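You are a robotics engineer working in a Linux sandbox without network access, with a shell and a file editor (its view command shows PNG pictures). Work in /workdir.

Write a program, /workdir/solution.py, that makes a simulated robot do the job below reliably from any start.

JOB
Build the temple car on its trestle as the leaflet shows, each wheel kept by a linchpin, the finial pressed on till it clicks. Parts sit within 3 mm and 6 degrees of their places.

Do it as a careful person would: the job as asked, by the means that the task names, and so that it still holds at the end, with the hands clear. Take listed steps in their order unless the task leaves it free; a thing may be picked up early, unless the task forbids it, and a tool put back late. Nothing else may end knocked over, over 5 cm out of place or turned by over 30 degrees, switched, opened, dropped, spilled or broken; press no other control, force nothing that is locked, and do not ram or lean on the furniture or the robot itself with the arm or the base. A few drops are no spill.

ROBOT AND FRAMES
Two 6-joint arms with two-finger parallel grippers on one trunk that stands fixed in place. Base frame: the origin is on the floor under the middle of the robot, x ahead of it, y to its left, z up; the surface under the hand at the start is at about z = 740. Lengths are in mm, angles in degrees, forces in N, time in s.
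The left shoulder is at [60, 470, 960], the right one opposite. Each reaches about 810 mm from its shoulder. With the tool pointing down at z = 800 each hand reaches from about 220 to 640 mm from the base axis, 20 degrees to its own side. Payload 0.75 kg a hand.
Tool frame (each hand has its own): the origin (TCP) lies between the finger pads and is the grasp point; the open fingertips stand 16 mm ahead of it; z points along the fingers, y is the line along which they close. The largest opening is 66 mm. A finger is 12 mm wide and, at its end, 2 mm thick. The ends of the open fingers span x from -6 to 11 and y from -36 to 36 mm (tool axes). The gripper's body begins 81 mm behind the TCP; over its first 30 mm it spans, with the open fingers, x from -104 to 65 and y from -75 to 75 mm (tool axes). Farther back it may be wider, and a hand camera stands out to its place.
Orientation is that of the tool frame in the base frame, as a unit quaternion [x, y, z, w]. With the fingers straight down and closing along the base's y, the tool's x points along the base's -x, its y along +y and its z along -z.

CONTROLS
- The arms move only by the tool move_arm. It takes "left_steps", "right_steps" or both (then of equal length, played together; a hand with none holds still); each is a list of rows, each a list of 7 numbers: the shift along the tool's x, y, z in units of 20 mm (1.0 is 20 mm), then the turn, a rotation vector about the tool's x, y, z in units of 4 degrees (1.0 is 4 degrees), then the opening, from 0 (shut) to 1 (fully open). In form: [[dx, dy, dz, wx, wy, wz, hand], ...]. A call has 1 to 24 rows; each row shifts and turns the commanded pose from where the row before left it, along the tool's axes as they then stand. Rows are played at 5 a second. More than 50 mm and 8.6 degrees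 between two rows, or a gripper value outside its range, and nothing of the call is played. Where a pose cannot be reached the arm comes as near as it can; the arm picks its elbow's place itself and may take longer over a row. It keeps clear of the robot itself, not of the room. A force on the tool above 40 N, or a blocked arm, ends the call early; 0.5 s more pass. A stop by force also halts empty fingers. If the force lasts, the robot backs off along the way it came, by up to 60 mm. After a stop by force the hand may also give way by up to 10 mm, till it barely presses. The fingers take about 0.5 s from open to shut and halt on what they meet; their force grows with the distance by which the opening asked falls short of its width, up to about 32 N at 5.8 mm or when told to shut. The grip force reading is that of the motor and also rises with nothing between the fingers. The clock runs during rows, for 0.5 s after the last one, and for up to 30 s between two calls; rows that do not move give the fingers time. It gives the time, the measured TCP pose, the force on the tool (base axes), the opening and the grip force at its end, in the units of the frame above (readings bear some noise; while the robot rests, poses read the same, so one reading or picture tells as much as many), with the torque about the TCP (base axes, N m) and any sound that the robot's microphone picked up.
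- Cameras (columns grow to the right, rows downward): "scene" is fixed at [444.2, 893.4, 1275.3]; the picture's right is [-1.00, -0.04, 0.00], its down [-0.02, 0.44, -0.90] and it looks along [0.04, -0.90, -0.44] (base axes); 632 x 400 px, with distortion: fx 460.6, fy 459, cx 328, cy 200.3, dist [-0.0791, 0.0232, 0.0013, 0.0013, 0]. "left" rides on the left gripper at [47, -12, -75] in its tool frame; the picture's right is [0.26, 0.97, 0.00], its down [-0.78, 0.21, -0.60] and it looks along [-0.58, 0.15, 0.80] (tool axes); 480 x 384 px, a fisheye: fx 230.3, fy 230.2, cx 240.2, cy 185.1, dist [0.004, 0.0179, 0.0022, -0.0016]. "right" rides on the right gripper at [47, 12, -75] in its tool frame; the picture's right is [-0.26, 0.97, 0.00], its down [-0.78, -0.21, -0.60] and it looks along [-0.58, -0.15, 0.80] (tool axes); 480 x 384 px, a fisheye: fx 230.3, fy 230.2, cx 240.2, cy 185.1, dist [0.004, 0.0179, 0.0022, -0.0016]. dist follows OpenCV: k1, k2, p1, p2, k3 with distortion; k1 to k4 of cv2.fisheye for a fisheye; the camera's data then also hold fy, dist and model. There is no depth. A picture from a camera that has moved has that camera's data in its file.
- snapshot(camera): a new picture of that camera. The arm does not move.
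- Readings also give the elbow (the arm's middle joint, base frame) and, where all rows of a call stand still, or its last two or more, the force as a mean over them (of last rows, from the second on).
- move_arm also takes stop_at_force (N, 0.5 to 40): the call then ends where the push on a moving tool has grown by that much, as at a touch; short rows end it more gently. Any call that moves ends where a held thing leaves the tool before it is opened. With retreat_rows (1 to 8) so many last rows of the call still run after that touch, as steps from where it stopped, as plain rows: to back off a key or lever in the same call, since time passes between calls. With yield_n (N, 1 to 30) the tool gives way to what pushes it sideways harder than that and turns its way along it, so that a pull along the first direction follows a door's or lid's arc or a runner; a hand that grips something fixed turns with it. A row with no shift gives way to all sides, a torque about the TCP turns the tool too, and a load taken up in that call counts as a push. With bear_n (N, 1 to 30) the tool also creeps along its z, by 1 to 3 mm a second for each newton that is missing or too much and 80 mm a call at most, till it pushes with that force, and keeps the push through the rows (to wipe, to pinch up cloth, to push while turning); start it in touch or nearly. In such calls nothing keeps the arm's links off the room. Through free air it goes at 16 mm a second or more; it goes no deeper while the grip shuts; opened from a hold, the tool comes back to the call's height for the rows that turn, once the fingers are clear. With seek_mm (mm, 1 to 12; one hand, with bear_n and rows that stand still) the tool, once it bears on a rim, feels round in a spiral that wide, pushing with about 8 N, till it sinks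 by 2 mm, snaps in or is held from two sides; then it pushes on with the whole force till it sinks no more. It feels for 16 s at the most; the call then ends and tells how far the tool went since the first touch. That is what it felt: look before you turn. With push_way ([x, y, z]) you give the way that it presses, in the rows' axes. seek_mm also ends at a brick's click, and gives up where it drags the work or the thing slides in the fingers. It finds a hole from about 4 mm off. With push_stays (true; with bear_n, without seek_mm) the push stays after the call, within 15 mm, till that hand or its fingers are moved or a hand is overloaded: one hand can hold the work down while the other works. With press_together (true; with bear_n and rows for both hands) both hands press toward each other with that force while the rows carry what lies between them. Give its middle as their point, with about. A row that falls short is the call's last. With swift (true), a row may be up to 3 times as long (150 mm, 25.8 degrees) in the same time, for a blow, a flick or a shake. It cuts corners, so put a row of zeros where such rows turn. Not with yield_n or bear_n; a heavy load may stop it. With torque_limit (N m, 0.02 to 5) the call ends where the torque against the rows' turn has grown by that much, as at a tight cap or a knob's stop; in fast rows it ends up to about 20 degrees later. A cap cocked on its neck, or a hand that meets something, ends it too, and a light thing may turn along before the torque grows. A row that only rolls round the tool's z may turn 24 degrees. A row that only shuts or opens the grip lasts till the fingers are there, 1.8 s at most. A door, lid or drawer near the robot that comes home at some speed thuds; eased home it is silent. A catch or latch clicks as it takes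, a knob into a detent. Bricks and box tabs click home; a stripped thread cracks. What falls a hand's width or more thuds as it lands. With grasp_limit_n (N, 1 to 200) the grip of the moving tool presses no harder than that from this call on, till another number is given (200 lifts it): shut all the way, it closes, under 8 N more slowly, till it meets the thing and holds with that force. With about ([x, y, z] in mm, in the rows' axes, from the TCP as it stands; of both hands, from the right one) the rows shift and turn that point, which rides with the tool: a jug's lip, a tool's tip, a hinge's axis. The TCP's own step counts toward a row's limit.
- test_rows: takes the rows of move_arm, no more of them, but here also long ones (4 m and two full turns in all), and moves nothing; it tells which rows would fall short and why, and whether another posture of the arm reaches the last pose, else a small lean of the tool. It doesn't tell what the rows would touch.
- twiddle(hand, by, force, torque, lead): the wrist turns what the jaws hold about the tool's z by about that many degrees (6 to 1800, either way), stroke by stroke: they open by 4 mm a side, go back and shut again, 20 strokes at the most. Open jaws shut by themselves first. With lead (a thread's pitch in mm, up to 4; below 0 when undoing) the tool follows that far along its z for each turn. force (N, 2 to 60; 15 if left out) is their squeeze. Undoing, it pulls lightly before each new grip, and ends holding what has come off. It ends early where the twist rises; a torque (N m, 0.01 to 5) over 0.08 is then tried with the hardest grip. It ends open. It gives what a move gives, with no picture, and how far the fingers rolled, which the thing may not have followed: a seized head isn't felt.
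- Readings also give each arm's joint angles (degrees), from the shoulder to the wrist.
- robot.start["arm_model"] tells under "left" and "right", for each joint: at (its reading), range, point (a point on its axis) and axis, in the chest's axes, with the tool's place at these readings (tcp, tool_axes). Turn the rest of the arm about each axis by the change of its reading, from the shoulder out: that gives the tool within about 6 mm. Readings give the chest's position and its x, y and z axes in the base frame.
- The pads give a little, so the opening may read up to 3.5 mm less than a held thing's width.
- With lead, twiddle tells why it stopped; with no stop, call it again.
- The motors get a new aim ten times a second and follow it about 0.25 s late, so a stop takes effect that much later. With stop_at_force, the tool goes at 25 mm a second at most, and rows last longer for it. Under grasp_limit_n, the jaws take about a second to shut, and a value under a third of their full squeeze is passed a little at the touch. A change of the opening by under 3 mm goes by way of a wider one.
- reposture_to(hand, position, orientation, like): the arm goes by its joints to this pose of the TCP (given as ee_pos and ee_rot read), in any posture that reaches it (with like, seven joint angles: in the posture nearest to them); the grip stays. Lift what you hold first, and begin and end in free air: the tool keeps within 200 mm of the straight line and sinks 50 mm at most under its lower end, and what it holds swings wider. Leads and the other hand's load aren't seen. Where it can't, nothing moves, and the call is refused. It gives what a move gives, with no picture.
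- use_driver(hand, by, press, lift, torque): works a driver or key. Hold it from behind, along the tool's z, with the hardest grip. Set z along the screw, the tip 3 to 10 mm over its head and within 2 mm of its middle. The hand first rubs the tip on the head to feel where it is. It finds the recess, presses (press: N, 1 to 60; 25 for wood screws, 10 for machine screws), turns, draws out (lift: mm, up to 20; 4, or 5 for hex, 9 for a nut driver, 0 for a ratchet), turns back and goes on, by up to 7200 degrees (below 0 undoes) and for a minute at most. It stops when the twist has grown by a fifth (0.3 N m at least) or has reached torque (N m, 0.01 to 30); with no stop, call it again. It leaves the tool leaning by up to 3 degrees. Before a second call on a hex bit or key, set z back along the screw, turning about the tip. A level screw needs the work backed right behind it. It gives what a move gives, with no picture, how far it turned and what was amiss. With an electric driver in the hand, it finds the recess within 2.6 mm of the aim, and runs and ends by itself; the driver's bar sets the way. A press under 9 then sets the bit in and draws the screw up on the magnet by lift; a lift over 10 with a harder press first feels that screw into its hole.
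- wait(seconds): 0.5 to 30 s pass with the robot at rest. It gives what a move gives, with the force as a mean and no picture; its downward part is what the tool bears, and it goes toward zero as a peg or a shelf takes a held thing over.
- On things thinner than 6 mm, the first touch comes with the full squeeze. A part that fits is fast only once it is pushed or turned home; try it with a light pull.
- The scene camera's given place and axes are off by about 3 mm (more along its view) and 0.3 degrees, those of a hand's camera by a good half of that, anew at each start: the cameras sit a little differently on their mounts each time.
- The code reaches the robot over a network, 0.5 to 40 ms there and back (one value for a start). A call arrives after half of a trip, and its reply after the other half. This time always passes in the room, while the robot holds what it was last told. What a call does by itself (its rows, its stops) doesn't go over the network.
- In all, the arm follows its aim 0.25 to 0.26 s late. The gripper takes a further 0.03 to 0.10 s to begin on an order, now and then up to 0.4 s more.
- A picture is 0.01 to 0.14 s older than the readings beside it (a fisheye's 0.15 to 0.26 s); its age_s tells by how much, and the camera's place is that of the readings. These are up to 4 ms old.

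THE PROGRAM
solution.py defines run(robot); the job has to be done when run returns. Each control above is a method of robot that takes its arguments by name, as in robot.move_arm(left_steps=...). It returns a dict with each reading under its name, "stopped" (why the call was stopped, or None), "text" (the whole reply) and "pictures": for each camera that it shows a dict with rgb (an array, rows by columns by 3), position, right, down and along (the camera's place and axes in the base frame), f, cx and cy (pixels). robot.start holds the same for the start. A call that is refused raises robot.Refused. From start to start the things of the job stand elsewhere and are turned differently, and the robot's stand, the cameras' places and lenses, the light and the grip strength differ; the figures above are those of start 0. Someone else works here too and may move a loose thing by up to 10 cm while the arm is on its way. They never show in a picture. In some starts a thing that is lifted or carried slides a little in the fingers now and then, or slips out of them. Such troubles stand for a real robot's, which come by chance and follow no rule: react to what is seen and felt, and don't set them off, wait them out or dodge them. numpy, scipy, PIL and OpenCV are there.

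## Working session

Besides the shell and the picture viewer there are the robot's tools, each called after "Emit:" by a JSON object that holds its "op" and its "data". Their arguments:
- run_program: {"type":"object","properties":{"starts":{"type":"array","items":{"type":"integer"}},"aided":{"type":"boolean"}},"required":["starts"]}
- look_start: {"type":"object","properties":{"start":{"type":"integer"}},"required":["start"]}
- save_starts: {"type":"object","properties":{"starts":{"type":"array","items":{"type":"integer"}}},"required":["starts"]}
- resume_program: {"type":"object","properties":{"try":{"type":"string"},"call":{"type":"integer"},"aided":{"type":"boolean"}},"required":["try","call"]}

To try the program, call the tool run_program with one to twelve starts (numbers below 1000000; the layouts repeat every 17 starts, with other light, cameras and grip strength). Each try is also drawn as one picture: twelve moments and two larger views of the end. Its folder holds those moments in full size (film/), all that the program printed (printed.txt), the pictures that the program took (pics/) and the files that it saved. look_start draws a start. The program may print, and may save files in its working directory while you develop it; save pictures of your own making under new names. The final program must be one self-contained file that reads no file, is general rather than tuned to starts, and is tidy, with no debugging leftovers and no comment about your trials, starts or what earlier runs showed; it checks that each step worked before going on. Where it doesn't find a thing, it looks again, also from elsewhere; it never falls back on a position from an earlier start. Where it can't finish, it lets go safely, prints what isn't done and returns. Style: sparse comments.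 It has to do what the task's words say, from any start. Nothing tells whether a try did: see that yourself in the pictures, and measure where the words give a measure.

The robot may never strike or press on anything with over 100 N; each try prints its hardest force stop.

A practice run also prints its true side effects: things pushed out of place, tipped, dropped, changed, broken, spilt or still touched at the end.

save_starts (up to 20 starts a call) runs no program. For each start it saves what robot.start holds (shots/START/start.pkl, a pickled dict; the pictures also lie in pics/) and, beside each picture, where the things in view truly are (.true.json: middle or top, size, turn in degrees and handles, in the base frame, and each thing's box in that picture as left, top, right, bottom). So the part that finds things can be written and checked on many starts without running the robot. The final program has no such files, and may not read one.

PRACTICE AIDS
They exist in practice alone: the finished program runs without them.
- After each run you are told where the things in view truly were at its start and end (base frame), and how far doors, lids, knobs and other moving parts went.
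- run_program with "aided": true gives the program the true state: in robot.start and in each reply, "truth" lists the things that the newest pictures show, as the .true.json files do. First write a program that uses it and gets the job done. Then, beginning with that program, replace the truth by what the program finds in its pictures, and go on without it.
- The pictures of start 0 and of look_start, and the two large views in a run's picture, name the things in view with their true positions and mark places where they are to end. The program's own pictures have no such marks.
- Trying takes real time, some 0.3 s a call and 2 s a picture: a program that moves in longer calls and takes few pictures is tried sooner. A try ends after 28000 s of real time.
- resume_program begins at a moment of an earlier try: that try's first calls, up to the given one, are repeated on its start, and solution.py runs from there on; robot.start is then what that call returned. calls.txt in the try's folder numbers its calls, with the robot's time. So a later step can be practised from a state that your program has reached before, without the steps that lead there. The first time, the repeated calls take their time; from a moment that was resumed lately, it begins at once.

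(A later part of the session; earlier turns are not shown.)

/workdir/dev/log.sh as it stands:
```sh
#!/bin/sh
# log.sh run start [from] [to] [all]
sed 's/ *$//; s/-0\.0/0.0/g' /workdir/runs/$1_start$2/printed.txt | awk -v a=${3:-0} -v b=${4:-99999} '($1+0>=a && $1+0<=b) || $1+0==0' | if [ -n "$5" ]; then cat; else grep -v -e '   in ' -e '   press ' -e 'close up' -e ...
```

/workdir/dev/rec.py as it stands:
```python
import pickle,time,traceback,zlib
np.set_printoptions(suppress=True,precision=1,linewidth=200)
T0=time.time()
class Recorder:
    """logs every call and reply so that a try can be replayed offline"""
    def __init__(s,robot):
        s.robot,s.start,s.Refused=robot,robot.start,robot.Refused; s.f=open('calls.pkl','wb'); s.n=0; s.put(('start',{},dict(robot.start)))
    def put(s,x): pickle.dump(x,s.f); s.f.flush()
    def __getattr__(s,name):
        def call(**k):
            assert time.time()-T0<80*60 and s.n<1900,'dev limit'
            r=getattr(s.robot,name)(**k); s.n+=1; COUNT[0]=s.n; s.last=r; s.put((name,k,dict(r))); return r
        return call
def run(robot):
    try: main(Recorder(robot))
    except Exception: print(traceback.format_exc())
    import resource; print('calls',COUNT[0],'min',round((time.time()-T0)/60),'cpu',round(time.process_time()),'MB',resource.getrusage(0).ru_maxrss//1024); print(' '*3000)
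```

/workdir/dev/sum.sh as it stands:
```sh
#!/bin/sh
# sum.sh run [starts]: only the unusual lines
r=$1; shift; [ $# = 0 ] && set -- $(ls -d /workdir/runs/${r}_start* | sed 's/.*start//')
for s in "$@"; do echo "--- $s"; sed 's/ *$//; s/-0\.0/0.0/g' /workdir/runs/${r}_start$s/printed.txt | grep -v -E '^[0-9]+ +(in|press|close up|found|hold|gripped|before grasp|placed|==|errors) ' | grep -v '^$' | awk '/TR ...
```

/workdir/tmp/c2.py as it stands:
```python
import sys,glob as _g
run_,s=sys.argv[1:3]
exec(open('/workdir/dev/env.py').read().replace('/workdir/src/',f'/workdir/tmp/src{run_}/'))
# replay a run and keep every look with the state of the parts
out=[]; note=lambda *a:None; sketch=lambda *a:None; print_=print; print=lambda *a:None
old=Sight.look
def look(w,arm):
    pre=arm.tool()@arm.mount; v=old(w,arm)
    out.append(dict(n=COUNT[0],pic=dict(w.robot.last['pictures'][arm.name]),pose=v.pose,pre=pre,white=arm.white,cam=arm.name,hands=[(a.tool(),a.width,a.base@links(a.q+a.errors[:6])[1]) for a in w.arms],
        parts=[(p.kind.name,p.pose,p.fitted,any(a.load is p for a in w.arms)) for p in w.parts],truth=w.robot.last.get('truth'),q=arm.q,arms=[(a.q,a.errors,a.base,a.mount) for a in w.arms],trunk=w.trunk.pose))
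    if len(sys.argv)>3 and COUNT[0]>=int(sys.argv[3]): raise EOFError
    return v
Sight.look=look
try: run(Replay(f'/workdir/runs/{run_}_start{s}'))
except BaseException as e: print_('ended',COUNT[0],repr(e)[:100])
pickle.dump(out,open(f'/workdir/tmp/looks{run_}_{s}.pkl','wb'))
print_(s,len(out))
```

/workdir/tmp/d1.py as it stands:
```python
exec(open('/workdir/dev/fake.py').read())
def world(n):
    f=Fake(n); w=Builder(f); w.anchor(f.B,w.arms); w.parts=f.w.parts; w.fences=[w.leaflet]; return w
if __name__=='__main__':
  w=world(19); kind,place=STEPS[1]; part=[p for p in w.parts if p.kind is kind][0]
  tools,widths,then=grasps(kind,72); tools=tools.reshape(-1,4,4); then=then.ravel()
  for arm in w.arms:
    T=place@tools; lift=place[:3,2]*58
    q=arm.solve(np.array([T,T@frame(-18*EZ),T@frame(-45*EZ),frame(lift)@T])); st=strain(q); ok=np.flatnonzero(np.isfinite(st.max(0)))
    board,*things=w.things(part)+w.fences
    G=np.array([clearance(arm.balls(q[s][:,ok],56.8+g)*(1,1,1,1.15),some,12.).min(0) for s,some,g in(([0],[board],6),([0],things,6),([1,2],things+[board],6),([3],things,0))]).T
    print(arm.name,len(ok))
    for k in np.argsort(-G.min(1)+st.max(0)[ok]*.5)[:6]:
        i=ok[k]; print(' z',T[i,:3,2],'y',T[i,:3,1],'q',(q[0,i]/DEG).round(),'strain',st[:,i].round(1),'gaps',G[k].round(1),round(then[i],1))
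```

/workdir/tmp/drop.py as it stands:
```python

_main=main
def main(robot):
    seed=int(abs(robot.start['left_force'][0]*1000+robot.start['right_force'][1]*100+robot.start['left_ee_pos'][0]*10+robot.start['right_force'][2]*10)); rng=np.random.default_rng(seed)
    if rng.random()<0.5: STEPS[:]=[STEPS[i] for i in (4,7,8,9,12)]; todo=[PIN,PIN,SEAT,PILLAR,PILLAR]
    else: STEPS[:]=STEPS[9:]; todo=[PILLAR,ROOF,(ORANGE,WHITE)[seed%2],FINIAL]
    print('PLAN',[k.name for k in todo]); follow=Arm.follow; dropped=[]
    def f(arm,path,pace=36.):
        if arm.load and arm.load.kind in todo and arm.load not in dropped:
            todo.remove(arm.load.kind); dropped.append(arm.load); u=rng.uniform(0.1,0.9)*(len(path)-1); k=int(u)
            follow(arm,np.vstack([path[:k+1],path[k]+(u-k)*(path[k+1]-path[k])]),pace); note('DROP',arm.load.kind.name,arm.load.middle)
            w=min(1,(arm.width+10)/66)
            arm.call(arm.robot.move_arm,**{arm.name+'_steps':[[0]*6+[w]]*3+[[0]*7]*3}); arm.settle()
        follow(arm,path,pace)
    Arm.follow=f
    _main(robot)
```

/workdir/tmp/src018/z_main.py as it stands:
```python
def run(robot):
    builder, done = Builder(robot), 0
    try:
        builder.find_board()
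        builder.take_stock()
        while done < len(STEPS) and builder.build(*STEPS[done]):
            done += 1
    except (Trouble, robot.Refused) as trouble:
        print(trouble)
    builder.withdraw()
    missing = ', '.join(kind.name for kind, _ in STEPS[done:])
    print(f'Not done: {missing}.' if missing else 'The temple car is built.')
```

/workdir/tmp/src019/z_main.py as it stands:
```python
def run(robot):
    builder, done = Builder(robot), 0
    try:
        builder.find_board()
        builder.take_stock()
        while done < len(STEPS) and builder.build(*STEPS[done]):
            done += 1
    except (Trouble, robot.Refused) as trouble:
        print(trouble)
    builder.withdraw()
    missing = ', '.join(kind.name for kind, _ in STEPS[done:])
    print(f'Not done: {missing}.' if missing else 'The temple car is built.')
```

```bash
cd /workdir; sed -i "s/placed|==|errors/placed|==|errors|leaflet/" dev/sum.sh; N=30 dev/sum.sh 019 | grep -v PLAN | cut -c1-110 | sed 's/ DROP / D /' | awk '/^---/{printf "\n"} {printf "%s | ", $0}'
```

```text
--- 68 |  42 D pillar [77.2 119.2 159.8] | 44 a part has slipped in the left hand |  the pillar has left the fingers |  80 JAM pillar [0.9 -0.9 8.9] |  246 JAM pillar [0.4 -0.5 8.8] |  294 D roof [-89.6 317.4 122.7] | 296 a part has slipped in the left hand |  the roof has left the fingers |  363 D orange dome [-24.8 -19.2 262.4] | 365 a part has slipped in the right hand |  the orange dome has left the fingers | 372 the orange dome is not where it was seen | 472 the orange dome is not where it was seen | 479 the orange dome is not where it was seen |  670 D finial [-21.8 -199.7 109.4] | 672 a part has slipped in the right hand |  the finial has left the fingers |  The temple car is built. |  calls 724 min 28 cpu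 179 MB 419 | 
--- 69 |  44 D linchpin [28.9 92.4 85.8] | 46 a part has slipped in the left hand |  the linchpin has left the fingers |  67 D linchpin [46.4 83.4 110.2] | 69 a part has slipped in the left hand |  the linchpin has left the fingers |  152 set down 10.55 [-142.2 -45.0 2.9] [-1.0 0.0 0.1] |  221 STOP clock: 332.7 left_ee_pos: [550.3, 139.7, 812.0] left_ee_rot: [0.857, -0.116, 0.49, 0.103] left_force | 222 the left arm stopped: stopped in row 1 (left hand): the force on the tool passed its limit at 40 N (the re |  228 set down 10.20 [-160.0 -62.8 2.9] [0.0 1.0 0.1] |  322 set down 8.13 [-142.2 -45.0 2.9] [-1.0 0.0 0.1] |  423 D lotus seat [48.2 56.6 116.0] | 425 a part has slipped in the left hand |  the lotus seat has left the fingers | 431 the pillar is not where it was seen |  497 D pillar [96.6 203.3 176.6] |  the pillar has left the fingers |  522 D pillar [54.9 139.7 141.7] |  the pillar has left the fingers |  The temple car is built. |  calls 626 min 22 cpu 97 MB 428 | 
--- 70 |  43 D pillar [74.5 209.4 113.4] | 45 a part has slipped in the left hand |  the pillar has left the fingers |  260 D roof [-11.2 4.7 264.1] | 262 a part has slipped in the left hand |  the roof has left the fingers | 271 the roof is not where it was seen |  338 STOP clock: 487.7 left_ee_pos: [462.7, 150.2, 933.6] left_ee_rot: [0.788, 0.011, 0.616, 0.013] left_force | 339 the right arm stopped: stopped in row 10 (right hand): the held thing left the tool; the commanded pose is |  the orange dome has left the fingers |  474 D white dome [58.3 -166.8 143.5] | 476 a part has slipped in the right hand |  the white dome has left the fingers |  546 D finial [-91.2 -217.1 245.7] | 548 a part has slipped in the left hand |  the finial has left the fingers |  The temple car is built. |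  calls 598 min 22 cpu 88 MB 433 | 
--- 71 |  43 D pillar [85.8 201.6 154.4] | 45 a part has slipped in the left hand |  the pillar has left the fingers | 52 the lotus seat is not where it was seen | 209 the pillar is out of reach | 214 the pillar is out of reach | 218 the pillar is out of reach |  Not done: pillar, roof, orange dome, blue dome, white dome, finial. |  calls 328 min 17 cpu 161 MB 342 | 
--- 72 |  43 D pillar [71.0 108.3 158.0] | 45 a part has slipped in the left hand |  the pillar has left the fingers | 220 the pillar has slid in the fingers |  268 D roof [-0.3 0.1 235.8] | 270 a part has slipped in the left hand |  the roof has left the fingers | 695 the orange dome is not where it was seen |  715 D orange dome [-150.4 -307.3 83.0] | 717 a part has slipped in the right hand |  the orange dome has left the fingers |  901 D finial [36.2 -211.5 124.8] | 903 a part has slipped in the right hand |  the finial has left the fingers |  The temple car is built. |  calls 956 min 43 cpu 480 MB 418 | 
--- 73 |  41 D linchpin [9.9 161.1 97.8] | 43 a part has slipped in the left hand |  the linchpin has left the fingers |  63 D linchpin [-33.8 158.5 60.2] | 65 a part has slipped in the left hand |  the linchpin has left the fingers |  183 D lotus seat [3.4 -2.9 151.5] | 185 a part has slipped in the left hand |  the lotus seat has left the fingers | 201 the fingers missed the lotus seat |  273 D pillar [63.2 200.7 107.6] |  the pillar has left the fingers |  341 D pillar [84.6 -202.3 143.3] | 343 a part has slipped in the right hand |  the pillar has left the fingers |  384 JAM pillar [1.4 1.2 10.0] |  The temple car is built. |  calls 422 min 15 cpu 71 MB 404 | 
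--- 74 |  43 D pillar [69.8 103.3 158.8] | 45 a part has slipped in the left hand |  the pillar has left the fingers |  260 D roof [-3.0 4.2 233.5] | 284 the roof would not go on |  472 D white dome [-86.8 -320.0 83.6] | 474 a part has slipped in the right hand |  the white dome has left the fingers |  547 D finial [-0.8 -0.2 286.9] | 549 a part has slipped in the right hand |  the finial has left the fingers |  The temple car is built. |  calls 600 min 22 cpu 77 MB 342 | 
--- 75 |  44 D pillar [86.5 149.3 166.1] | 46 a part has slipped in the left hand |  the pillar has left the fingers |  254 D roof [0.3 1.6 222.6] |  257 STOP clock: 359.2 left_ee_pos: [567.2, 226.8, 965.5] left_ee_rot: [-0.255, 0.943, 0.037, 0.212] left_forc | 258 the left arm stopped: stopped in row 8 (left hand): the held thing left the tool; the commanded pose is no |  the roof has left the fingers |  426 set down 9.11 [80.0 -330.0 0.0] [0.0 0.0 1.0] | 570 the finial is not where it was seen |  590 D white dome [-126.7 -272.1 100.5] | 592 a part has slipped in the right hand |  the white dome has left the fingers |  662 D finial [-2.1 -2.7 301.3] | 664 a part has slipped in the right hand |  the finial has left the fingers |  The temple car is built. |  calls 733 min 31 cpu 234 MB 417 | 
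--- 76 |  42 D linchpin [49.0 90.4 146.0] | 44 a part has slipped in the left hand |  the linchpin has left the fingers |  64 D linchpin [20.0 98.7 65.9] | 66 a part has slipped in the left hand |  the linchpin has left the fingers | 75 the pillar is not where it was seen |  96 set down 9.15 [-147.8 270.0 2.9] [1.0 0.0 0.1] |  232 D lotus seat [-129.3 3.2 157.7] | 234 a part has slipped in the left hand |  the lotus seat has left the fingers | 241 the lotus seat is not where it was seen |  309 D pillar [67.8 109.2 162.8] |  the pillar has left the fingers |  332 D pillar [55.1 123.8 105.8] |  the pillar has left the fingers | 344 the pillar is not where it was seen |  The temple car is built. |  calls 445 min 17 cpu 81 MB 464 | 
--- 77 |  41 D linchpin [26.3 102.3 95.1] | 43 a part has slipped in the left hand |  the linchpin has left the fingers |  63 D linchpin [11.0 112.1 60.2] | 65 a part has slipped in the left hand |  the linchpin has left the fingers | 96 the right arm is at the end of its reach | 98 the right arm is at the end of its reach | 99 the right arm is at the end of its reach |  210 D lotus seat [0.3 -0.2 176.6] | 212 a part has slipped in the left hand |  the lotus seat has left the fingers | 219 the lotus seat is not where it was seen |  290 D pillar [76.8 145.6 178.4] |  the pillar has left the fingers |  315 D pillar [40.5 36.1 166.7] |  the pillar has left the fingers |  The temple car is built. |  calls 426 min 16 cpu 69 MB 342 | 
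--- 78 |  45 D pillar [97.7 198.0 184.3] | 47 a part has slipped in the left hand |  the pillar has left the fingers | 55 the lotus seat is not where it was seen | 162 the pillar is not where it was seen |  203 JAM pillar [0.5 1.0 9.0] |  302 D roof [29.9 92.4 217.3] | 304 a part has slipped in the left hand |  the roof has left the fingers | 359 the orange dome is not where it was seen | 366 the orange dome is not where it was seen |  387 STOP clock: 550.1 left_ee_pos: [485.8, 82.6, 993.8] left_ee_rot: [0.139, 0.945, 0.071, 0.288] left_force: | 388 the left arm stopped: stopped in row 4 (right hand): the held thing left the tool; the commanded pose is n |  the orange dome has left the fingers |  519 D white dome [-48.6 -233.1 76.7] | 521 a part has slipped in the right hand |  the white dome has left the fingers |  658 D finial [0.0 -3.1 271.8] | 660 a part has slipped in the right hand |  the finial has left the fingers |  The temple car is built. |  calls 735 min 28 cpu 164 MB 421 | 
--- 79 |  41 D linchpin [34.9 89.3 81.4] | 43 a part has slipped in the left hand |  the linchpin has left the fingers |  64 D linchpin [52.7 81.4 95.5] | 66 a part has slipped in the left hand |  the linchpin has left the fingers |  180 set down 3.27 [-136.1 0.0 15.8] [-1.0 0.0 0.1] |  182 D lotus seat [150.0 160.9 70.6] | 184 a part has slipped in the left hand |  the lotus seat has left the fingers |  202 set down 3.12 [-136.1 0.0 15.8] [-1.0 0.0 0.1] |  295 D pillar [65.2 89.1 143.1] |  the pillar has left the fingers |  321 D pillar [56.5 152.5 105.4] |  the pillar has left the fingers |  The temple car is built. |  calls 423 min 15 cpu 85 MB 426 | 
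```

```bash
cd /workdir && export OMP_NUM_THREADS=1; sed -i "s|^try: run(Replay|if run_=='019': main=run; exec(open('/workdir/tmp/drop.py').read()); run=main\ntry: run(Replay|" tmp/c2.py; for s in 71 72 69 68; do echo $s; done | timeout 570 xargs -P 2 -I{} python tmp/c2.py 019 {} 480 | tr '\n' ';'; dev/log.sh 019 71 40 330 all | grep -e found -e leaflet -e == | cut -c1-100 | head -20;  dev/log.sh 019 72 268 700 all | grep -e found  -e == -e placed| cut -c1-100 | head -30; cat tmp/d4.py
```

```text
71 93;ended 482 EOFError();69 64;ended 480 EOFError();72 144;ended 481 EOFError();68 104;50 found pillar 0.79 ([201.3 176.1 -9.3] [0.5 0.9 0.0])
50 == pillar [38.0 38.0 51.0] left 0.98 0.59 tilt 36.00 [55.0 155.0 48.0] 107.30
57 found lotus seat 0.88 ([-154.0 79.1 23.9] [0.0 0.0 1.0])
61 found wheel 0.85 ([-185.3 146.0 28.0] [0.4 0.9 0.0])
61 == pillar [38.0 38.0 51.0] left 0.98 0.59 tilt 36.00 [54.7 155.7 47.8] 134.10
109 == pillar [38.0 -38.0 51.0] right 1.23 0.71 tilt 36.00 [55.0 -210.0 48.0] 186.20
161 == pillar [-38.0 38.0 51.0] right 1.37 1.76 tilt 36.00 [55.0 -155.0 48.0] 243.60
214 found pillar 0.95 ([201.6 175.8 -9.9] [-0.5 -0.9 0.0])
218 found pillar 0.95 ([201.2 175.9 -9.3] [-0.5 -0.9 0.0])
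222 found pillar 0.95 ([201.2 175.8 -9.5] [-0.5 -0.9 0.0])
226 found pillar 0.96 ([201.8 175.8 -9.6] [-0.5 -0.9 0.0])
230 found pillar 0.89 ([201.2 175.8 -9.2] [-0.5 -0.9 0.0])
234 found pillar 0.98 ([201.3 175.7 -9.2] [-0.5 -0.9 0.0])
238 found pillar 0.90 ([200.8 176.0 -9.4] [-0.5 -0.9 0.0])
242 found pillar 0.93 ([201.4 175.4 -9.6] [-0.5 -0.9 0.0])
246 found pillar 0.98 ([201.0 175.8 -9.3] [0.5 0.9 0.0])
250 found pillar 1.02 ([201.5 175.8 -9.1] [-0.5 -0.9 0.0])
254 found pillar 0.91 ([201.3 175.4 -9.3] [0.5 0.9 0.0])
258 found pillar 0.99 ([201.5 175.5 -9.6] [0.5 0.9 0.0])
262 found pillar 0.97 ([201.4 175.7 -9.7] [-0.5 -0.9 0.0])
275 found roof 0.40 False
296 found roof 0.45 ([0.1 6.2 101.1] [0.1 0.1 -1.0])
300 found roof 0.35 False
320 found roof 0.25 False
324 found wheel 0.53 ([-184.4 -157.3 28.3] [0.6 0.8 0.0])
344 found roof 0.25 False
364 found roof 0.25 False
384 found roof 0.25 False
404 found roof 0.25 False
424 found roof 0.25 False
444 found roof 0.25 False
464 found roof 0.25 False
484 found roof 0.25 False
504 found roof 0.25 False
524 found roof 0.25 False
544 found roof 0.25 False
564 found roof 0.25 False
584 found roof 0.25 False
604 found roof 0.25 False
624 found roof 0.25 False
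644 found roof 0.35 ([-12.2 -39.4 148.2] [0.2 0.1 1.0])
648 found roof 0.30 False
668 found roof 0.25 False
688 found roof 0.27 ([7.7 -9.1 148.3] [0.6 0.2 0.8])
692 found roof 0.61 ([-1.0 0.2 175.8] [0.0 0.0 1.0])
692 == orange dome [0.0 0.0 154.3] right 1.72 16.72 tilt 128.00 [-190.5 -314.3 8.9] 1419.40
699 found orange dome 0.97 ([-195.2 -314.0 10.3] [0.0 0.0 1.0])
699 == orange dome [0.0 0.0 154.3] right 4.89 4.89 tilt 56.00 [-195.2 -314.0 10.3] 1445.90
__name__='x'; exec(open('/workdir/tmp/d1.py').read())
def why(w,part,count=48,n=5):
  tools,widths,then=grasps(part.kind,count); tools=tools.reshape(-1,4,4); then=then.ravel(); widths=widths.ravel(); lift=w.ways_out(part)[-1]; print(part.kind.name,part.pose[:3,3],part.pose[:3,2],lift); lift=lift[-1]
  for arm in w.arms:
    T=part.pose@tools
    q=arm.solve(np.array([T,T@frame(-18*EZ),T@frame(-45*EZ),frame(lift)@T])); st=strain(q); ok=np.flatnonzero(np.isfinite(st.max(0)))
    board,*things=w.things(part)+w.fences
    print(arm.name,len(ok),np.isfinite(st[0]).sum())
    if not len(ok): continue
    G=np.array([clearance(arm.balls(q[s][:,ok],min(66,widths[0]+g))*(1,1,1,1.15),some,12.).min(0) for s,some,g in(([0],[board],11),([0],things,11),([1,2],things+[board],11),([3],things,0))]).T
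    for k in np.argsort(-(G+(0,3,3,3)).min(1)+st.max(0)[ok]*.5)[:n]:
        i=ok[k]; print(' z',T[i,:3,2],'y',T[i,:3,1],'tip',apply(tools[i],TIP).round(),'strain',st[:,i].round(1),'gaps',G[k].round(1),round(then[i],1))
if len(sys.argv)==1:
 for n,K in ((30,ORANGE),(28,SEAT)):
  w=world(n); why(w,[p for p in w.parts if p.kind is K][0])
```

```bash
cd /workdir && wc -l src/* && cat build.sh
```

```text
  100 src/a_base.py
  176 src/b_shapes.py
  141 src/c_models.py
  219 src/d_vision.py
   92 src/dd_find.py
  243 src/e_arm.py
  116 src/f_motion.py
  222 src/g_sight.py
  149 src/h_grasp.py
  135 src/i_fit.py
  198 src/j_main.py
   12 src/z_main.py
 1803 total
#!/bin/sh
# build.sh dev [script]: recorder + notes; build.sh: the final file
cd /workdir
if [ "$1" = dev ]; then shift; { cat src/[a-y]*.py; sed 's/^def run(/def main(/' src/z_main.py; cat "$@" dev/note.py dev/rec.py; } > solution.py
else cat src/*.py | grep -v -e '^ *note(' -e '^ *sketch(' > solution.py; fi
python -m py_compile solution.py
```

```bash
cd /workdir && cat src/g_sight.py
```

```text
# ---------------------------------------------------------------- seeing

def toward(way, weight=3.0):
    return lambda ways: weight * (1 - ways @ unit(way))


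def deck_in(view):
    """Where a view shows the red deck, at its height."""
    grid = np.stack(np.meshgrid(np.arange(-220, 221, 4), np.arange(-340, 341, 4), DECK, indexing='ij'), -1)[:, :, 0]
    uv = view.pixels(grid)
    shade = lookup(view.tone, uv)
    red = np.float32((shade[..., 1] - 1.5 * shade[..., 2] > 0.1) & (shade[..., 1] > 0.03) & view.shows(uv))
    score = cv2.blur(red, (25, 35)) - 0.5 * cv2.blur(red, (35, 45))
    if score.max() > 0.5:
        return grid[np.unravel_index(score.argmax(), score.shape)] * (1, 1, 0)


class Sight(Room):
    """Takes pictures and keeps the model of the room true to them."""

    def __init__(self, robot):
        super().__init__(robot)
        self.parts = [Part(*rack) for rack in RACKS]
        self.parts += [Part(kind) for kind in (ROOF, ORANGE, BLUE, SEAT, WHEEL, WHEEL, WHEEL, WHEEL, FINIAL, WHITE)]
        self.angles = itertools.count(0, 2.4)

    def register(self, view, pivot, cov, draws=1500):
        """Corrects the pose of a view by the edges of the board and the car."""
        for wide in (True, False):
            outline = Outline(view, [self.board, self.car], self.things())
            if wide:
                fit = Fit([outline], pivot, cov).rough(draws).fine((6, 4))
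            else:
                fit = Fit([outline], view.pose[:3, 3], spread(3, 1)).fine()
            view.pose = inv(fit.move) @ view.pose
        return fit

    def look(self, arm):
        if arm.way.any():
            arm.settle()
        view = View(self.robot.snapshot(camera=arm.name)['pictures'][arm.name])
        view.balance(arm.white)
        if len(arm.sights) < 3 and not arm.load:
            self.find_fingers(arm, view)
        view.pose = arm.tool() @ arm.mount
        view.hide(arm.things() + arm.other.things())
        mat = cv2.erode(np.uint8(view.expect(self.things()) == PAINT['mat']), None) & view.usable[2::GRID, 2::GRID]
        if mat.sum() > 200:
            arm.white = np.percentile(view.raw[2::GRID, 2::GRID][mat > 0], 60 if arm.sights else 75, axis=0)
            view.balance(arm.white)
        if arm.sights:
            cov, draws = (spread(8, 2), 3000) if len(arm.sights) < 5 else (spread(2, 0.5), 300)
            fit = self.register(view, view.pose[:3, 3], cov, draws)
        else:
            deck = deck_in(view)
            if deck is None:
                return None
            self.anchor(shifted(arm.stand @ inv(arm.shoulder), -deck), [a for a in self.arms if not a.sights])
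            view.pose = shifted(view.pose, -deck)
            fit = self.register(view, DECK * EZ, spread((8, 8, 15), 3), 6000)
        if fit.share > 0.4 and fit.count > 60:
            arm.calibrate(view.pose, fit.cov)
        view.pose, view.hands = arm.tool() @ arm.mount, arm.things() + arm.other.things()
        view.hide(view.hands)
        for part in self.loose():
            if norm(part.middle - view.pose[:3, 3]) < 300 and part.confirmed < 2:
                fit = Fit([Outline(view, [part], self.things() + view.hands, 2)], part.middle, spread(1.5, 2)).fine()
                part.doubtful |= fit.total > 15 and fit.share < 0.12
        return view

    def loose(self):
        return [part for part in self.things(*(arm.load for arm in self.arms))[3:] if not part.fitted]

    def find_fingers(self, arm, view):
        """Finds how the camera sits on the hand from the outline of the fingertips."""
        hand = Thing(*fingers(arm.width))
        arm.selfies.append((copy.copy(view), hand))
        for view, _ in arm.selfies:
            view.pose = MOUNT[arm.name]
        outlines = [Outline(view, [hand], [hand]) for view, hand in arm.selfies]
        fit = Fit(outlines, view.pose[:3, 3], spread((1.5, 1.5, 2.2), 0.15)).rough().fine()
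        if fit.share > 0.4:
            arm.mount = inv(fit.move) @ MOUNT[arm.name]

    def find_board(self):
        for arm in self.arms:
            arm.repose()
        for arm, y in itertools.product(self.arms, (0, 120, -120, 0, 220, -220)):
            if not arm.sights and self.face(arm, (0, y, DECK), toward((-1, SIDE[arm.name], 3)), (340,)):
                self.look(arm)
        if not all(arm.sights for arm in self.arms):
            raise Trouble('the chassis is not to be seen')

    def survey(self, turn):
        views = []
        for arm in self.arms:
            arm.opening = OPEN
            for spot, way in (((-150, 50, 0), (-0.3, 1, 3)), ((90, 130, 0), (0, 1, 2)), ((50, 320, 0), (0.3, 0.3, 2)),
                              ((-130, 300, 0), (0.5, 0.5, 2)), ((-120, 190, 0), (-1, 0.6, 2))):
                mirror = np.array((1, SIDE[arm.name], 1))
                if self.face(arm, spot * mirror, toward(rot(turn * EZ) @ way * mirror, 6), (290,)):
                    views.append(self.look(arm))
        return views

    def find_leaflet(self, views):
        """Finds the line along which the pale leaflet stands on the table."""
        grid, white = np.mgrid[120:400:4, -400:600:4, TABLE:TABLE + 1].T[0, :, :, None], np.array([PAINT['white']])
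        odds, shown = sum(np.array(Evidence(view).explain(self.things()).odds(grid, white)) for view in views)
        x, y, yaw = np.mgrid[140:300:4, -100:340:8, -20:21].reshape(3, -1)
        poses = turns(EZ, yaw * DEG)
        poses[:, :3, 3] = np.c_[x, y, 0 * x + TABLE]

        def paleness(marks):
            spots = carried(poses, np.array([(*mark, 0, 0) for mark in marks]))[..., :2]
            return lookup(np.float32(odds / (shown + 0.5))[..., 0], (spots - grid[0, 0, 0, :2]) / 4).sum(1)

        along = np.linspace(-203, 203, 15)
        score = paleness([(6, s) for s in along]) - paleness([(-6, s) for s in along] + [(6, -217), (6, 217)])
        if score.max() > 10:
            self.leaflet = leaflet_model(poses[score.argmax()])
        note('leaflet', score.max(), self.leaflet.pose[:3, 3])

    def refine(self, part, views, cov, pivot=None, rough=False):
        """Moves a part onto its edges in the views."""
        start, scene = part.pose, self.things(part) + [part, self.leaflet]
        pivot, nudge = part.middle if pivot is None else pivot, np.zeros(6)
        for reaches in [()] * rough + [(4, 2.5), (2.5, 1.5)]:
            outlines = [Outline(view, [part], scene + view.hands, 2) for view in views]
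            for outline in outlines:
                outline.x = apply(start @ inv(part.pose), outline.x)
            fit = Fit(outlines, pivot, cov, nudge)
            nudge = (fit.fine(reaches) if reaches else fit.rough()).nudge
            part.pose = fit.move @ start
        return fit

    def judge(self, part, evidence, cov, rough=False):
        """Refines the guessed pose of a part and rates it by its edges and its colours."""
        fit = self.refine(part, [e.view for e in evidence], cov, rough=rough)
        odds, area = sum(e.rate(part.kind, part.pose[None]) for e in evidence)[:, 0]
        return fit.share * fit.count / (fit.count + 8) + 0.5 * odds / (area + 0.3) - 0.04 * (part.pose[2, 2] < -0.5)

    def matches(self, part, evidence, ground):
        """Rated poses in which a part may lie on a grid of the ground."""
        kind, found = part.kind, []
        for spot in likely_spots(kind, evidence, ground)[:6]:
            near = sorted((e for e in evidence if e.odds(spot[None] + 12 * EZ, kind.paints[:1])[1][0]),
                          key=lambda e: norm(e.view.pose[:3, 3] - spot))[:5]
            around = ground[norm((ground - spot)[..., :2], axis=2) < kind.size].round()
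            levels, flat = around[:, 2], np.zeros(3)
            guesses = [(z, flat, False) for z in np.unique(levels) if (levels == z).mean() > 0.15]
            guesses.append((levels.mean(), flat, True))
            if np.ptp(levels):
                steep = np.arctan2(np.ptp(levels), 0.9 * kind.radius)
                guesses.append((levels.min(), steep * unit(np.cross(np.cov(around.T)[2], EZ)), False))
            for (z, slope, leaning), tilt in itertools.product(guesses, kind.rests if near else ()):
                part.pose = likely_pose(kind, near, np.r_[spot[:2], z], tilt, slope, leaning)
                leaning |= slope.any()
                cov = spread(3, 12) if leaning else spread((3, 3, 0.4), (0.7, 0.7, 12))
                for rough in False, True:
                    score = self.judge(part, near, cov, rough)
                    gap = clearance(carried(part.pose[None], kind.balls), self.things(part), 12.0)[0]
                    found.append((score - 0.03 * abs(gap) - 0.05 * leaning, part.pose))
                    if score < 0.1:
                        break
            if any(score > 0.55 for score, _ in found):
                break
        return found

    def find(self, parts, views, near=None, hints=()):
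        """Looks for parts in the views: at the hinted poses, on the board and the table, and on the car."""
        x, y = np.arange(-256, 200, 4.0), np.arange(-540, 541, 4.0)
        if near is not None:
            x, y = (a[np.abs(a - np.clip(b, a[0], a[-1])) < 150] for a, b in zip((x, y), near))
        grid = np.stack(np.meshgrid(x, y, 0, indexing='ij'), -1)[:, :, 0]
        rays = unit(grid.reshape(-1, 3) - 1e5 * EZ)
        evidence = [Evidence(view).explain(self.things(*parts) + [self.leaflet]) for view in views]
        for part in parts:
            found = [(0.25 if near is None else max(0.25, 0.4 - 0.05 * part.losses), None)]
            for part.pose in hints if views else ():
                found.append((self.judge(part, evidence, spread(2, 4)) - 0.05, part.pose))
            for below in [self.board], [self.board, self.car] + [p for p in self.parts if p.fitted]:
                heights = 1e5 + cast(below, 1e5 * EZ, rays)[0] * rays[:, 2]
                found += self.matches(part, evidence, grid + heights.reshape(len(x), -1, 1) * EZ) if views else []
                score, part.pose = max(found, key=lambda match: match[0])
                if score > 0.45:
                    break
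            part.doubtful = part.pose is not None and score < 0.5
            if part.pose is not None:
                evidence = [e.explain([part]) for e in evidence]
            note('found', part.kind.name, score, part.pose is not None and (part.middle, part.pose[:3, 2]))

    def study(self, part):
        """Looks closely, from two sides, at the spot where a part should be."""
        kind, spot, hints = part.kind, part.middle, [part.pose]
        for place in (place for k, place in STEPS if k is kind and norm(part.gap(place)) < kind.depth + 30):
            hints += [place @ frame(out * EZ) for out in np.arange(0, kind.depth, 4)]
        arm = min(self.arms, key=lambda arm: norm(arm.base[:3, 3] - spot))
        views, way, arm.opening = [], unit((arm.base[:3, 3] - spot) * (1, 1, 0)), OPEN
        marks = spot + 12 * np.array([(a, b, 0.5) for a, b in CORNERS])
        for turn in (0.9, -0.9):
            if self.face(arm, spot, toward(rot(turn * EZ) @ way + 1.2 * EZ, 5), (220, 270), marks, (part,)):
                views.append(self.look(arm))
        self.find([part], views, spot, hints)
        part.confirmed = part.confirmed + 1 if part.pose is not None and norm(part.middle - spot) < 3 else 0
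        part.doubtful, part.losses = False, part.losses + (part.pose is None)

    def take_stock(self):
        """Finds all loose parts, and looks again from elsewhere for those that it misses."""
        for _ in range(3):
            views = self.survey(next(self.angles))
            if views:
                self.find_leaflet(views)
            self.fences = [self.leaflet]
            note('errors', [a.errors / np.repeat((DEG, 1, DEG), (6, 3, 3)) for a in self.arms], [a.base[:3, 3] for a in self.arms])
            self.find([part for part in self.parts if part.pose is None], views)
            for part in self.loose():
                if part.doubtful:
                    self.study(part)
            if all(part.pose is not None for part in self.parts):
                return
```

```bash
cd /workdir && cat src/j_main.py src/z_main.py
```

```text
# ---------------------------------------------------------------- the job

class Builder(Fitter):
    """Follows the leaflet, and sets right what goes wrong on the way."""

    def errand(self, kind):
        """The next place that a part of this kind is to fill, and the run up to it."""
        place = [place for k, place in STEPS if k is kind][sum(p.fitted for p in self.parts if p.kind is kind)]
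        return place, run_up(place[:3, 2], kind.depth)

    def in_the_way(self, kind, margin):
        """The loose parts that lie where the next part of a kind has to pass, the nearest first."""
        place = self.errand(kind)[0]
        path = [Thing(kind.shapes, pose=place @ frame(out * EZ)) for out in np.linspace(0, kind.depth + 7, 4)]
        gaps = {part: clearance(carried(part.pose[None], part.kind.balls), path, 99.0)[0] for part in self.loose()}
        return [part for part in sorted(gaps, key=gaps.get) if gaps[part] < margin]

    def cramped(self, kind):
        """Whether no hand has room at the next place of a kind."""
        return all((costs > 18).all() for count in (24, 72)
                   for _, _, costs in self.styles(Part(kind), *self.errand(kind), count).values())

    def free_spots(self, part):
        """Spots on the mat with room for a part, those that both arms reach well first."""
        size, spots = part.kind.size, []
        grid = np.mgrid[-160:91:15, -330:331:15, 26:27].reshape(3, -1).T
        ring = np.c_[np.vstack([r * turns(EZ, circle(10))[:, :3, 0] for r in (0, size / 2, size)]), [25] * 30]
        yard = Thing([], [Box(span(80), span(125), (0, 60), 'none')])
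        tight = -clearance(np.c_[grid, 0 * grid[:, 0]][:, None] + ring, self.things(part) + [yard], 0.0)
        far = cdist(grid, [arm.base[:3, 3] for arm in self.arms]).max(1)
        for spot in grid[(far + 100 * tight).argsort()] * (1, 1, 0):
            if len(spots) < 4 and all(norm(spot - other) > 70 for other in spots):
                spots.append(spot)
        return spots

    def stations(self, part):
        """Poses in which a part can rest on the free spots, by the effort of fitting it from there."""
        kind, pose, found = part.kind, part.pose, []
        styles = self.styles(part, *self.errand(kind), 36)
        for spot, tilt in itertools.product(self.free_spots(part), kind.rests[:1 if kind in (PILLAR, ROOF) else 2]):
            for yaw in circle(12)[:3] if kind is ROOF else circle(8 if 0 < tilt < 180 else 1):
                part.pose = resting(kind, spot, turns(EZ, [yaw]) @ turns(EY, tilt * DEG))[0]
                rolling = abs(part.pose[1, 2]) + np.sin(tilt * DEG)
                found.append((min(self.best_grasp(part, styles).cost, HOPELESS) + rolling, part.pose))
        part.pose = pose
        return sorted(found, key=lambda station: station[0])

    def choose(self, parts, due):
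        """The grasp that best gets one of the parts to its place, by way of a station if need be or if it is early."""
        kind, plans = parts[0].kind, [(np.inf, None)]
        place, lift = self.errand(kind)
        for count in (24, 72) if due else ():
            styles = self.styles(parts[0], place, lift, count)
            for part in parts:
                grasp = self.best_grasp(part, styles)
                plans.append((grasp.cost - part.middle[1] * np.sign(place[1, 3]) / 400, grasp))
            if min(cost for cost, _ in plans) < 4.5:
                break
        if min(cost for cost, _ in plans) > 8:
            for part in parts:
                easiest = self.best_grasp(part, self.styles(part, count=72))
                plans.append((easiest.cost + 15, easiest))
                for then, station in self.stations(part)[:12] if easiest.cost < np.inf else ():
                    if easiest.cost + then + 2 < min(cost for cost, _ in plans):
                        grasp = self.best_grasp(part, self.styles(part, station))
                        plans.append((grasp.cost + then + 1, grasp))
        cost, grasp = min(plans, key=lambda plan: plan[0])
        if cost == np.inf:
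            for part in parts:
                part.doubtful = True
            raise Trouble(f'the {kind.name} is out of reach')
        note('==', kind.name, place[:3, 3], grasp.arm.name, grasp.cost, cost, 'tilt', np.arctan2(-grasp.tool[2, 0], -grasp.tool[2, 2]) / DEG, grasp.part.middle, grasp.arm.reply['clock'])
        return grasp

    def hand_over(self, giver, goals, most):
        """Passes the held part to the other hand, if that can then bring it to one of the goals."""
        part, taker, found = giver.load, giver.other, []
        ways = turns(EZ, circle(12))[:, None] @ turns(EY, np.array([95, 115, 135]) * DEG)
        ways = (ways[:, :, None] @ turns(EZ, circle(8))).reshape(-1, 4, 4)
        postures = giver.solve(frame((-130, (giver.base + taker.base)[1, 3] / 2, 170)) @ ways)
        for giver.q in postures[strain(postures).argsort()[:30]]:
            part.pose = giver.tool() @ giver.hold
            if self.room(giver, giver.q[None], giver.width, giver.hold, part)[0] > 25:
                for extra, styles in goals:
                    grasp = self.best_grasp(part, {taker: styles[taker]}, giver.things())
                    found.append((grasp.cost + extra + strain(giver.q), giver.q, grasp))
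        giver.read(giver.reply)
        cost, posture, grasp = min(found, key=lambda plan: plan[0], default=(np.inf, None, None))
        note('handover', cost, posture is not None and posture / DEG)
        if cost > most:
            return False
        self.travel(giver, posture, 28)
        giver.busy = True
        self.approach(grasp)
        if self.measure_hold(giver, [self.close_up(arm, part.middle) for arm in self.arms]) < FAINT:
            giver.astray = True
            raise Trouble(f'the {part.kind.name} cannot be made out in the fingers')
        self.close_on(grasp)
        taker.engaged = False
        self.let_go(giver)
        return True

    def deliver(self, arm, due):
        """Fits the held part, or else gets it into a better grasp or out of the way."""
        part, (place, lift) = arm.load, self.errand(arm.load.kind)
        if arm.astray:
            return self.lay_down(arm)
        if due and self.aim_at(arm, place, lift)[1] < HOPELESS:
            return self.put(arm, place, place[:3, 2], part.kind.depth)
        stations = self.stations(part)
        cost, station = min(((then + self.aim_at(arm, pose, 18 * EZ)[1], pose) for then, pose in stations),
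                            key=lambda plan: plan[0])
        if cost > 14:
            goals = [(stations[0][0], self.styles(part, stations[0][1]))] + [(0, self.styles(part, place, lift))] * due
            if self.hand_over(arm, goals, min(cost, HOPELESS)):
                return
        note('set down', cost, station[:3, 3], station[:3, 2])
        return self.put(arm, station) if cost < np.inf else self.lay_down(arm)

    def lay_down(self, arm):
        """Lowers a part, however it lies in the fingers, till it meets the mat, and lets go."""
        part, kind = arm.load, arm.load.kind
        ways = turns(EZ, circle(12))[:, None] @ turns(EY, np.array([125, 150, 175]) * DEG)
        ways = (ways[:, :, None] @ turns(EZ, circle(12))).reshape(-1, 4, 4) @ frame(-TIP)
        ways[:, 2, 3] -= carried(ways @ arm.hold, kind.balls)[..., 2].min(1).clip(None, -8)
        tools = np.concatenate([frame(spot) @ ways for spot in self.free_spots(part)])
        cost = self.effort(arm, part, tools, np.full(len(tools), arm.width), 8, 45 * EZ)
        cost += 3 * np.abs(np.arccos((tools @ arm.hold)[:, 2, 2].clip(-1, 1)) - kind.rests[0] * DEG)
        if cost.min() == np.inf:
            raise Trouble(f'there is no room to lay the {kind.name} down')
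        tool = tools[cost.argmin()]
        self.travel(arm, arm.solve(shifted(tool, 45 * EZ)), 28)
        for level in np.arange(42, 5 - apply(tool, TIP)[2], -3):
            arm.step(shifted(tool, level * EZ))
            if arm.miss[2] < -5:
                break
        self.let_go(arm)

    def tidy(self):
        """Frees the hands after a mishap, and finds again what is not where it was."""
        for arm in self.arms:
            arm.busy = arm.slipped = False
        for arm in self.arms:
            if (part := arm.load) and arm.width < (arm.girth / 2 if arm.engaged else 1.2):
                print(f'the {part.kind.name} has left the fingers')
                arm.load = None
                if not arm.engaged:
                    part.pose = shifted(part.pose, (20 - cast(self.things(part), part.middle, -EZ[None])[0].clip(0, 300)) * EZ)
            if arm.engaged and arm.load and not arm.clicked:
                arm.relax()
                self.draw_out(arm, part.way_off() or [15 * EZ])
            elif arm.engaged:
                self.let_go(arm)
        if not any(arm.load for arm in self.arms):
            doubtful = [part for part in self.loose() if part.doubtful]
            for part in doubtful:
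                self.study(part)
            if any(part.pose is None for part in doubtful):
                self.take_stock()

    def build(self, kind, place):
        """Works on one step of the leaflet until its part is seen to sit in its place."""
        for _ in range(30):
            try:
                for arm in self.arms:
                    arm.clicked &= kind is FINIAL
                self.tidy()
                for part in self.loose():
                    if part.kind is kind and (self.arms[0].clicked if kind is FINIAL else part.sits_at(place)):
                        part.pose, part.fitted = place, True
                        return True
                holders = [arm for arm in self.arms if arm.load]
                strays = self.in_the_way(kind, 60 if not holders and self.cramped(kind) else 8)
                if holders:
                    self.deliver(holders[0], holders[0].load.kind is kind and not strays)
                elif parts := strays[:1] or [part for part in self.loose() if part.kind is kind]:
                    self.pick(self.choose(parts, parts[0].kind is kind))
                else:
                    self.take_stock()
            except (Trouble, self.robot.Refused) as trouble:
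                note('TROUBLE')
                print(trouble)
        return False

    def withdraw(self):
        """Lays down what is still held and takes both hands clear."""
        for arm in 2 * self.arms:
            arm.busy = arm.slipped = False
            try:
                if arm.engaged:
                    self.let_go(arm)
                if arm.load:
                    self.lay_down(arm)
                self.park(arm)
            except (Trouble, self.robot.Refused) as trouble:
                print(trouble)


def run(robot):
    builder, done = Builder(robot), 0
    try:
        builder.find_board()
        builder.take_stock()
        while done < len(STEPS) and builder.build(*STEPS[done]):
            done += 1
    except (Trouble, robot.Refused) as trouble:
        print(trouble)
    builder.withdraw()
    missing = ', '.join(kind.name for kind, _ in STEPS[done:])
    print(f'Not done: {missing}.' if missing else 'The temple car is built.')
```

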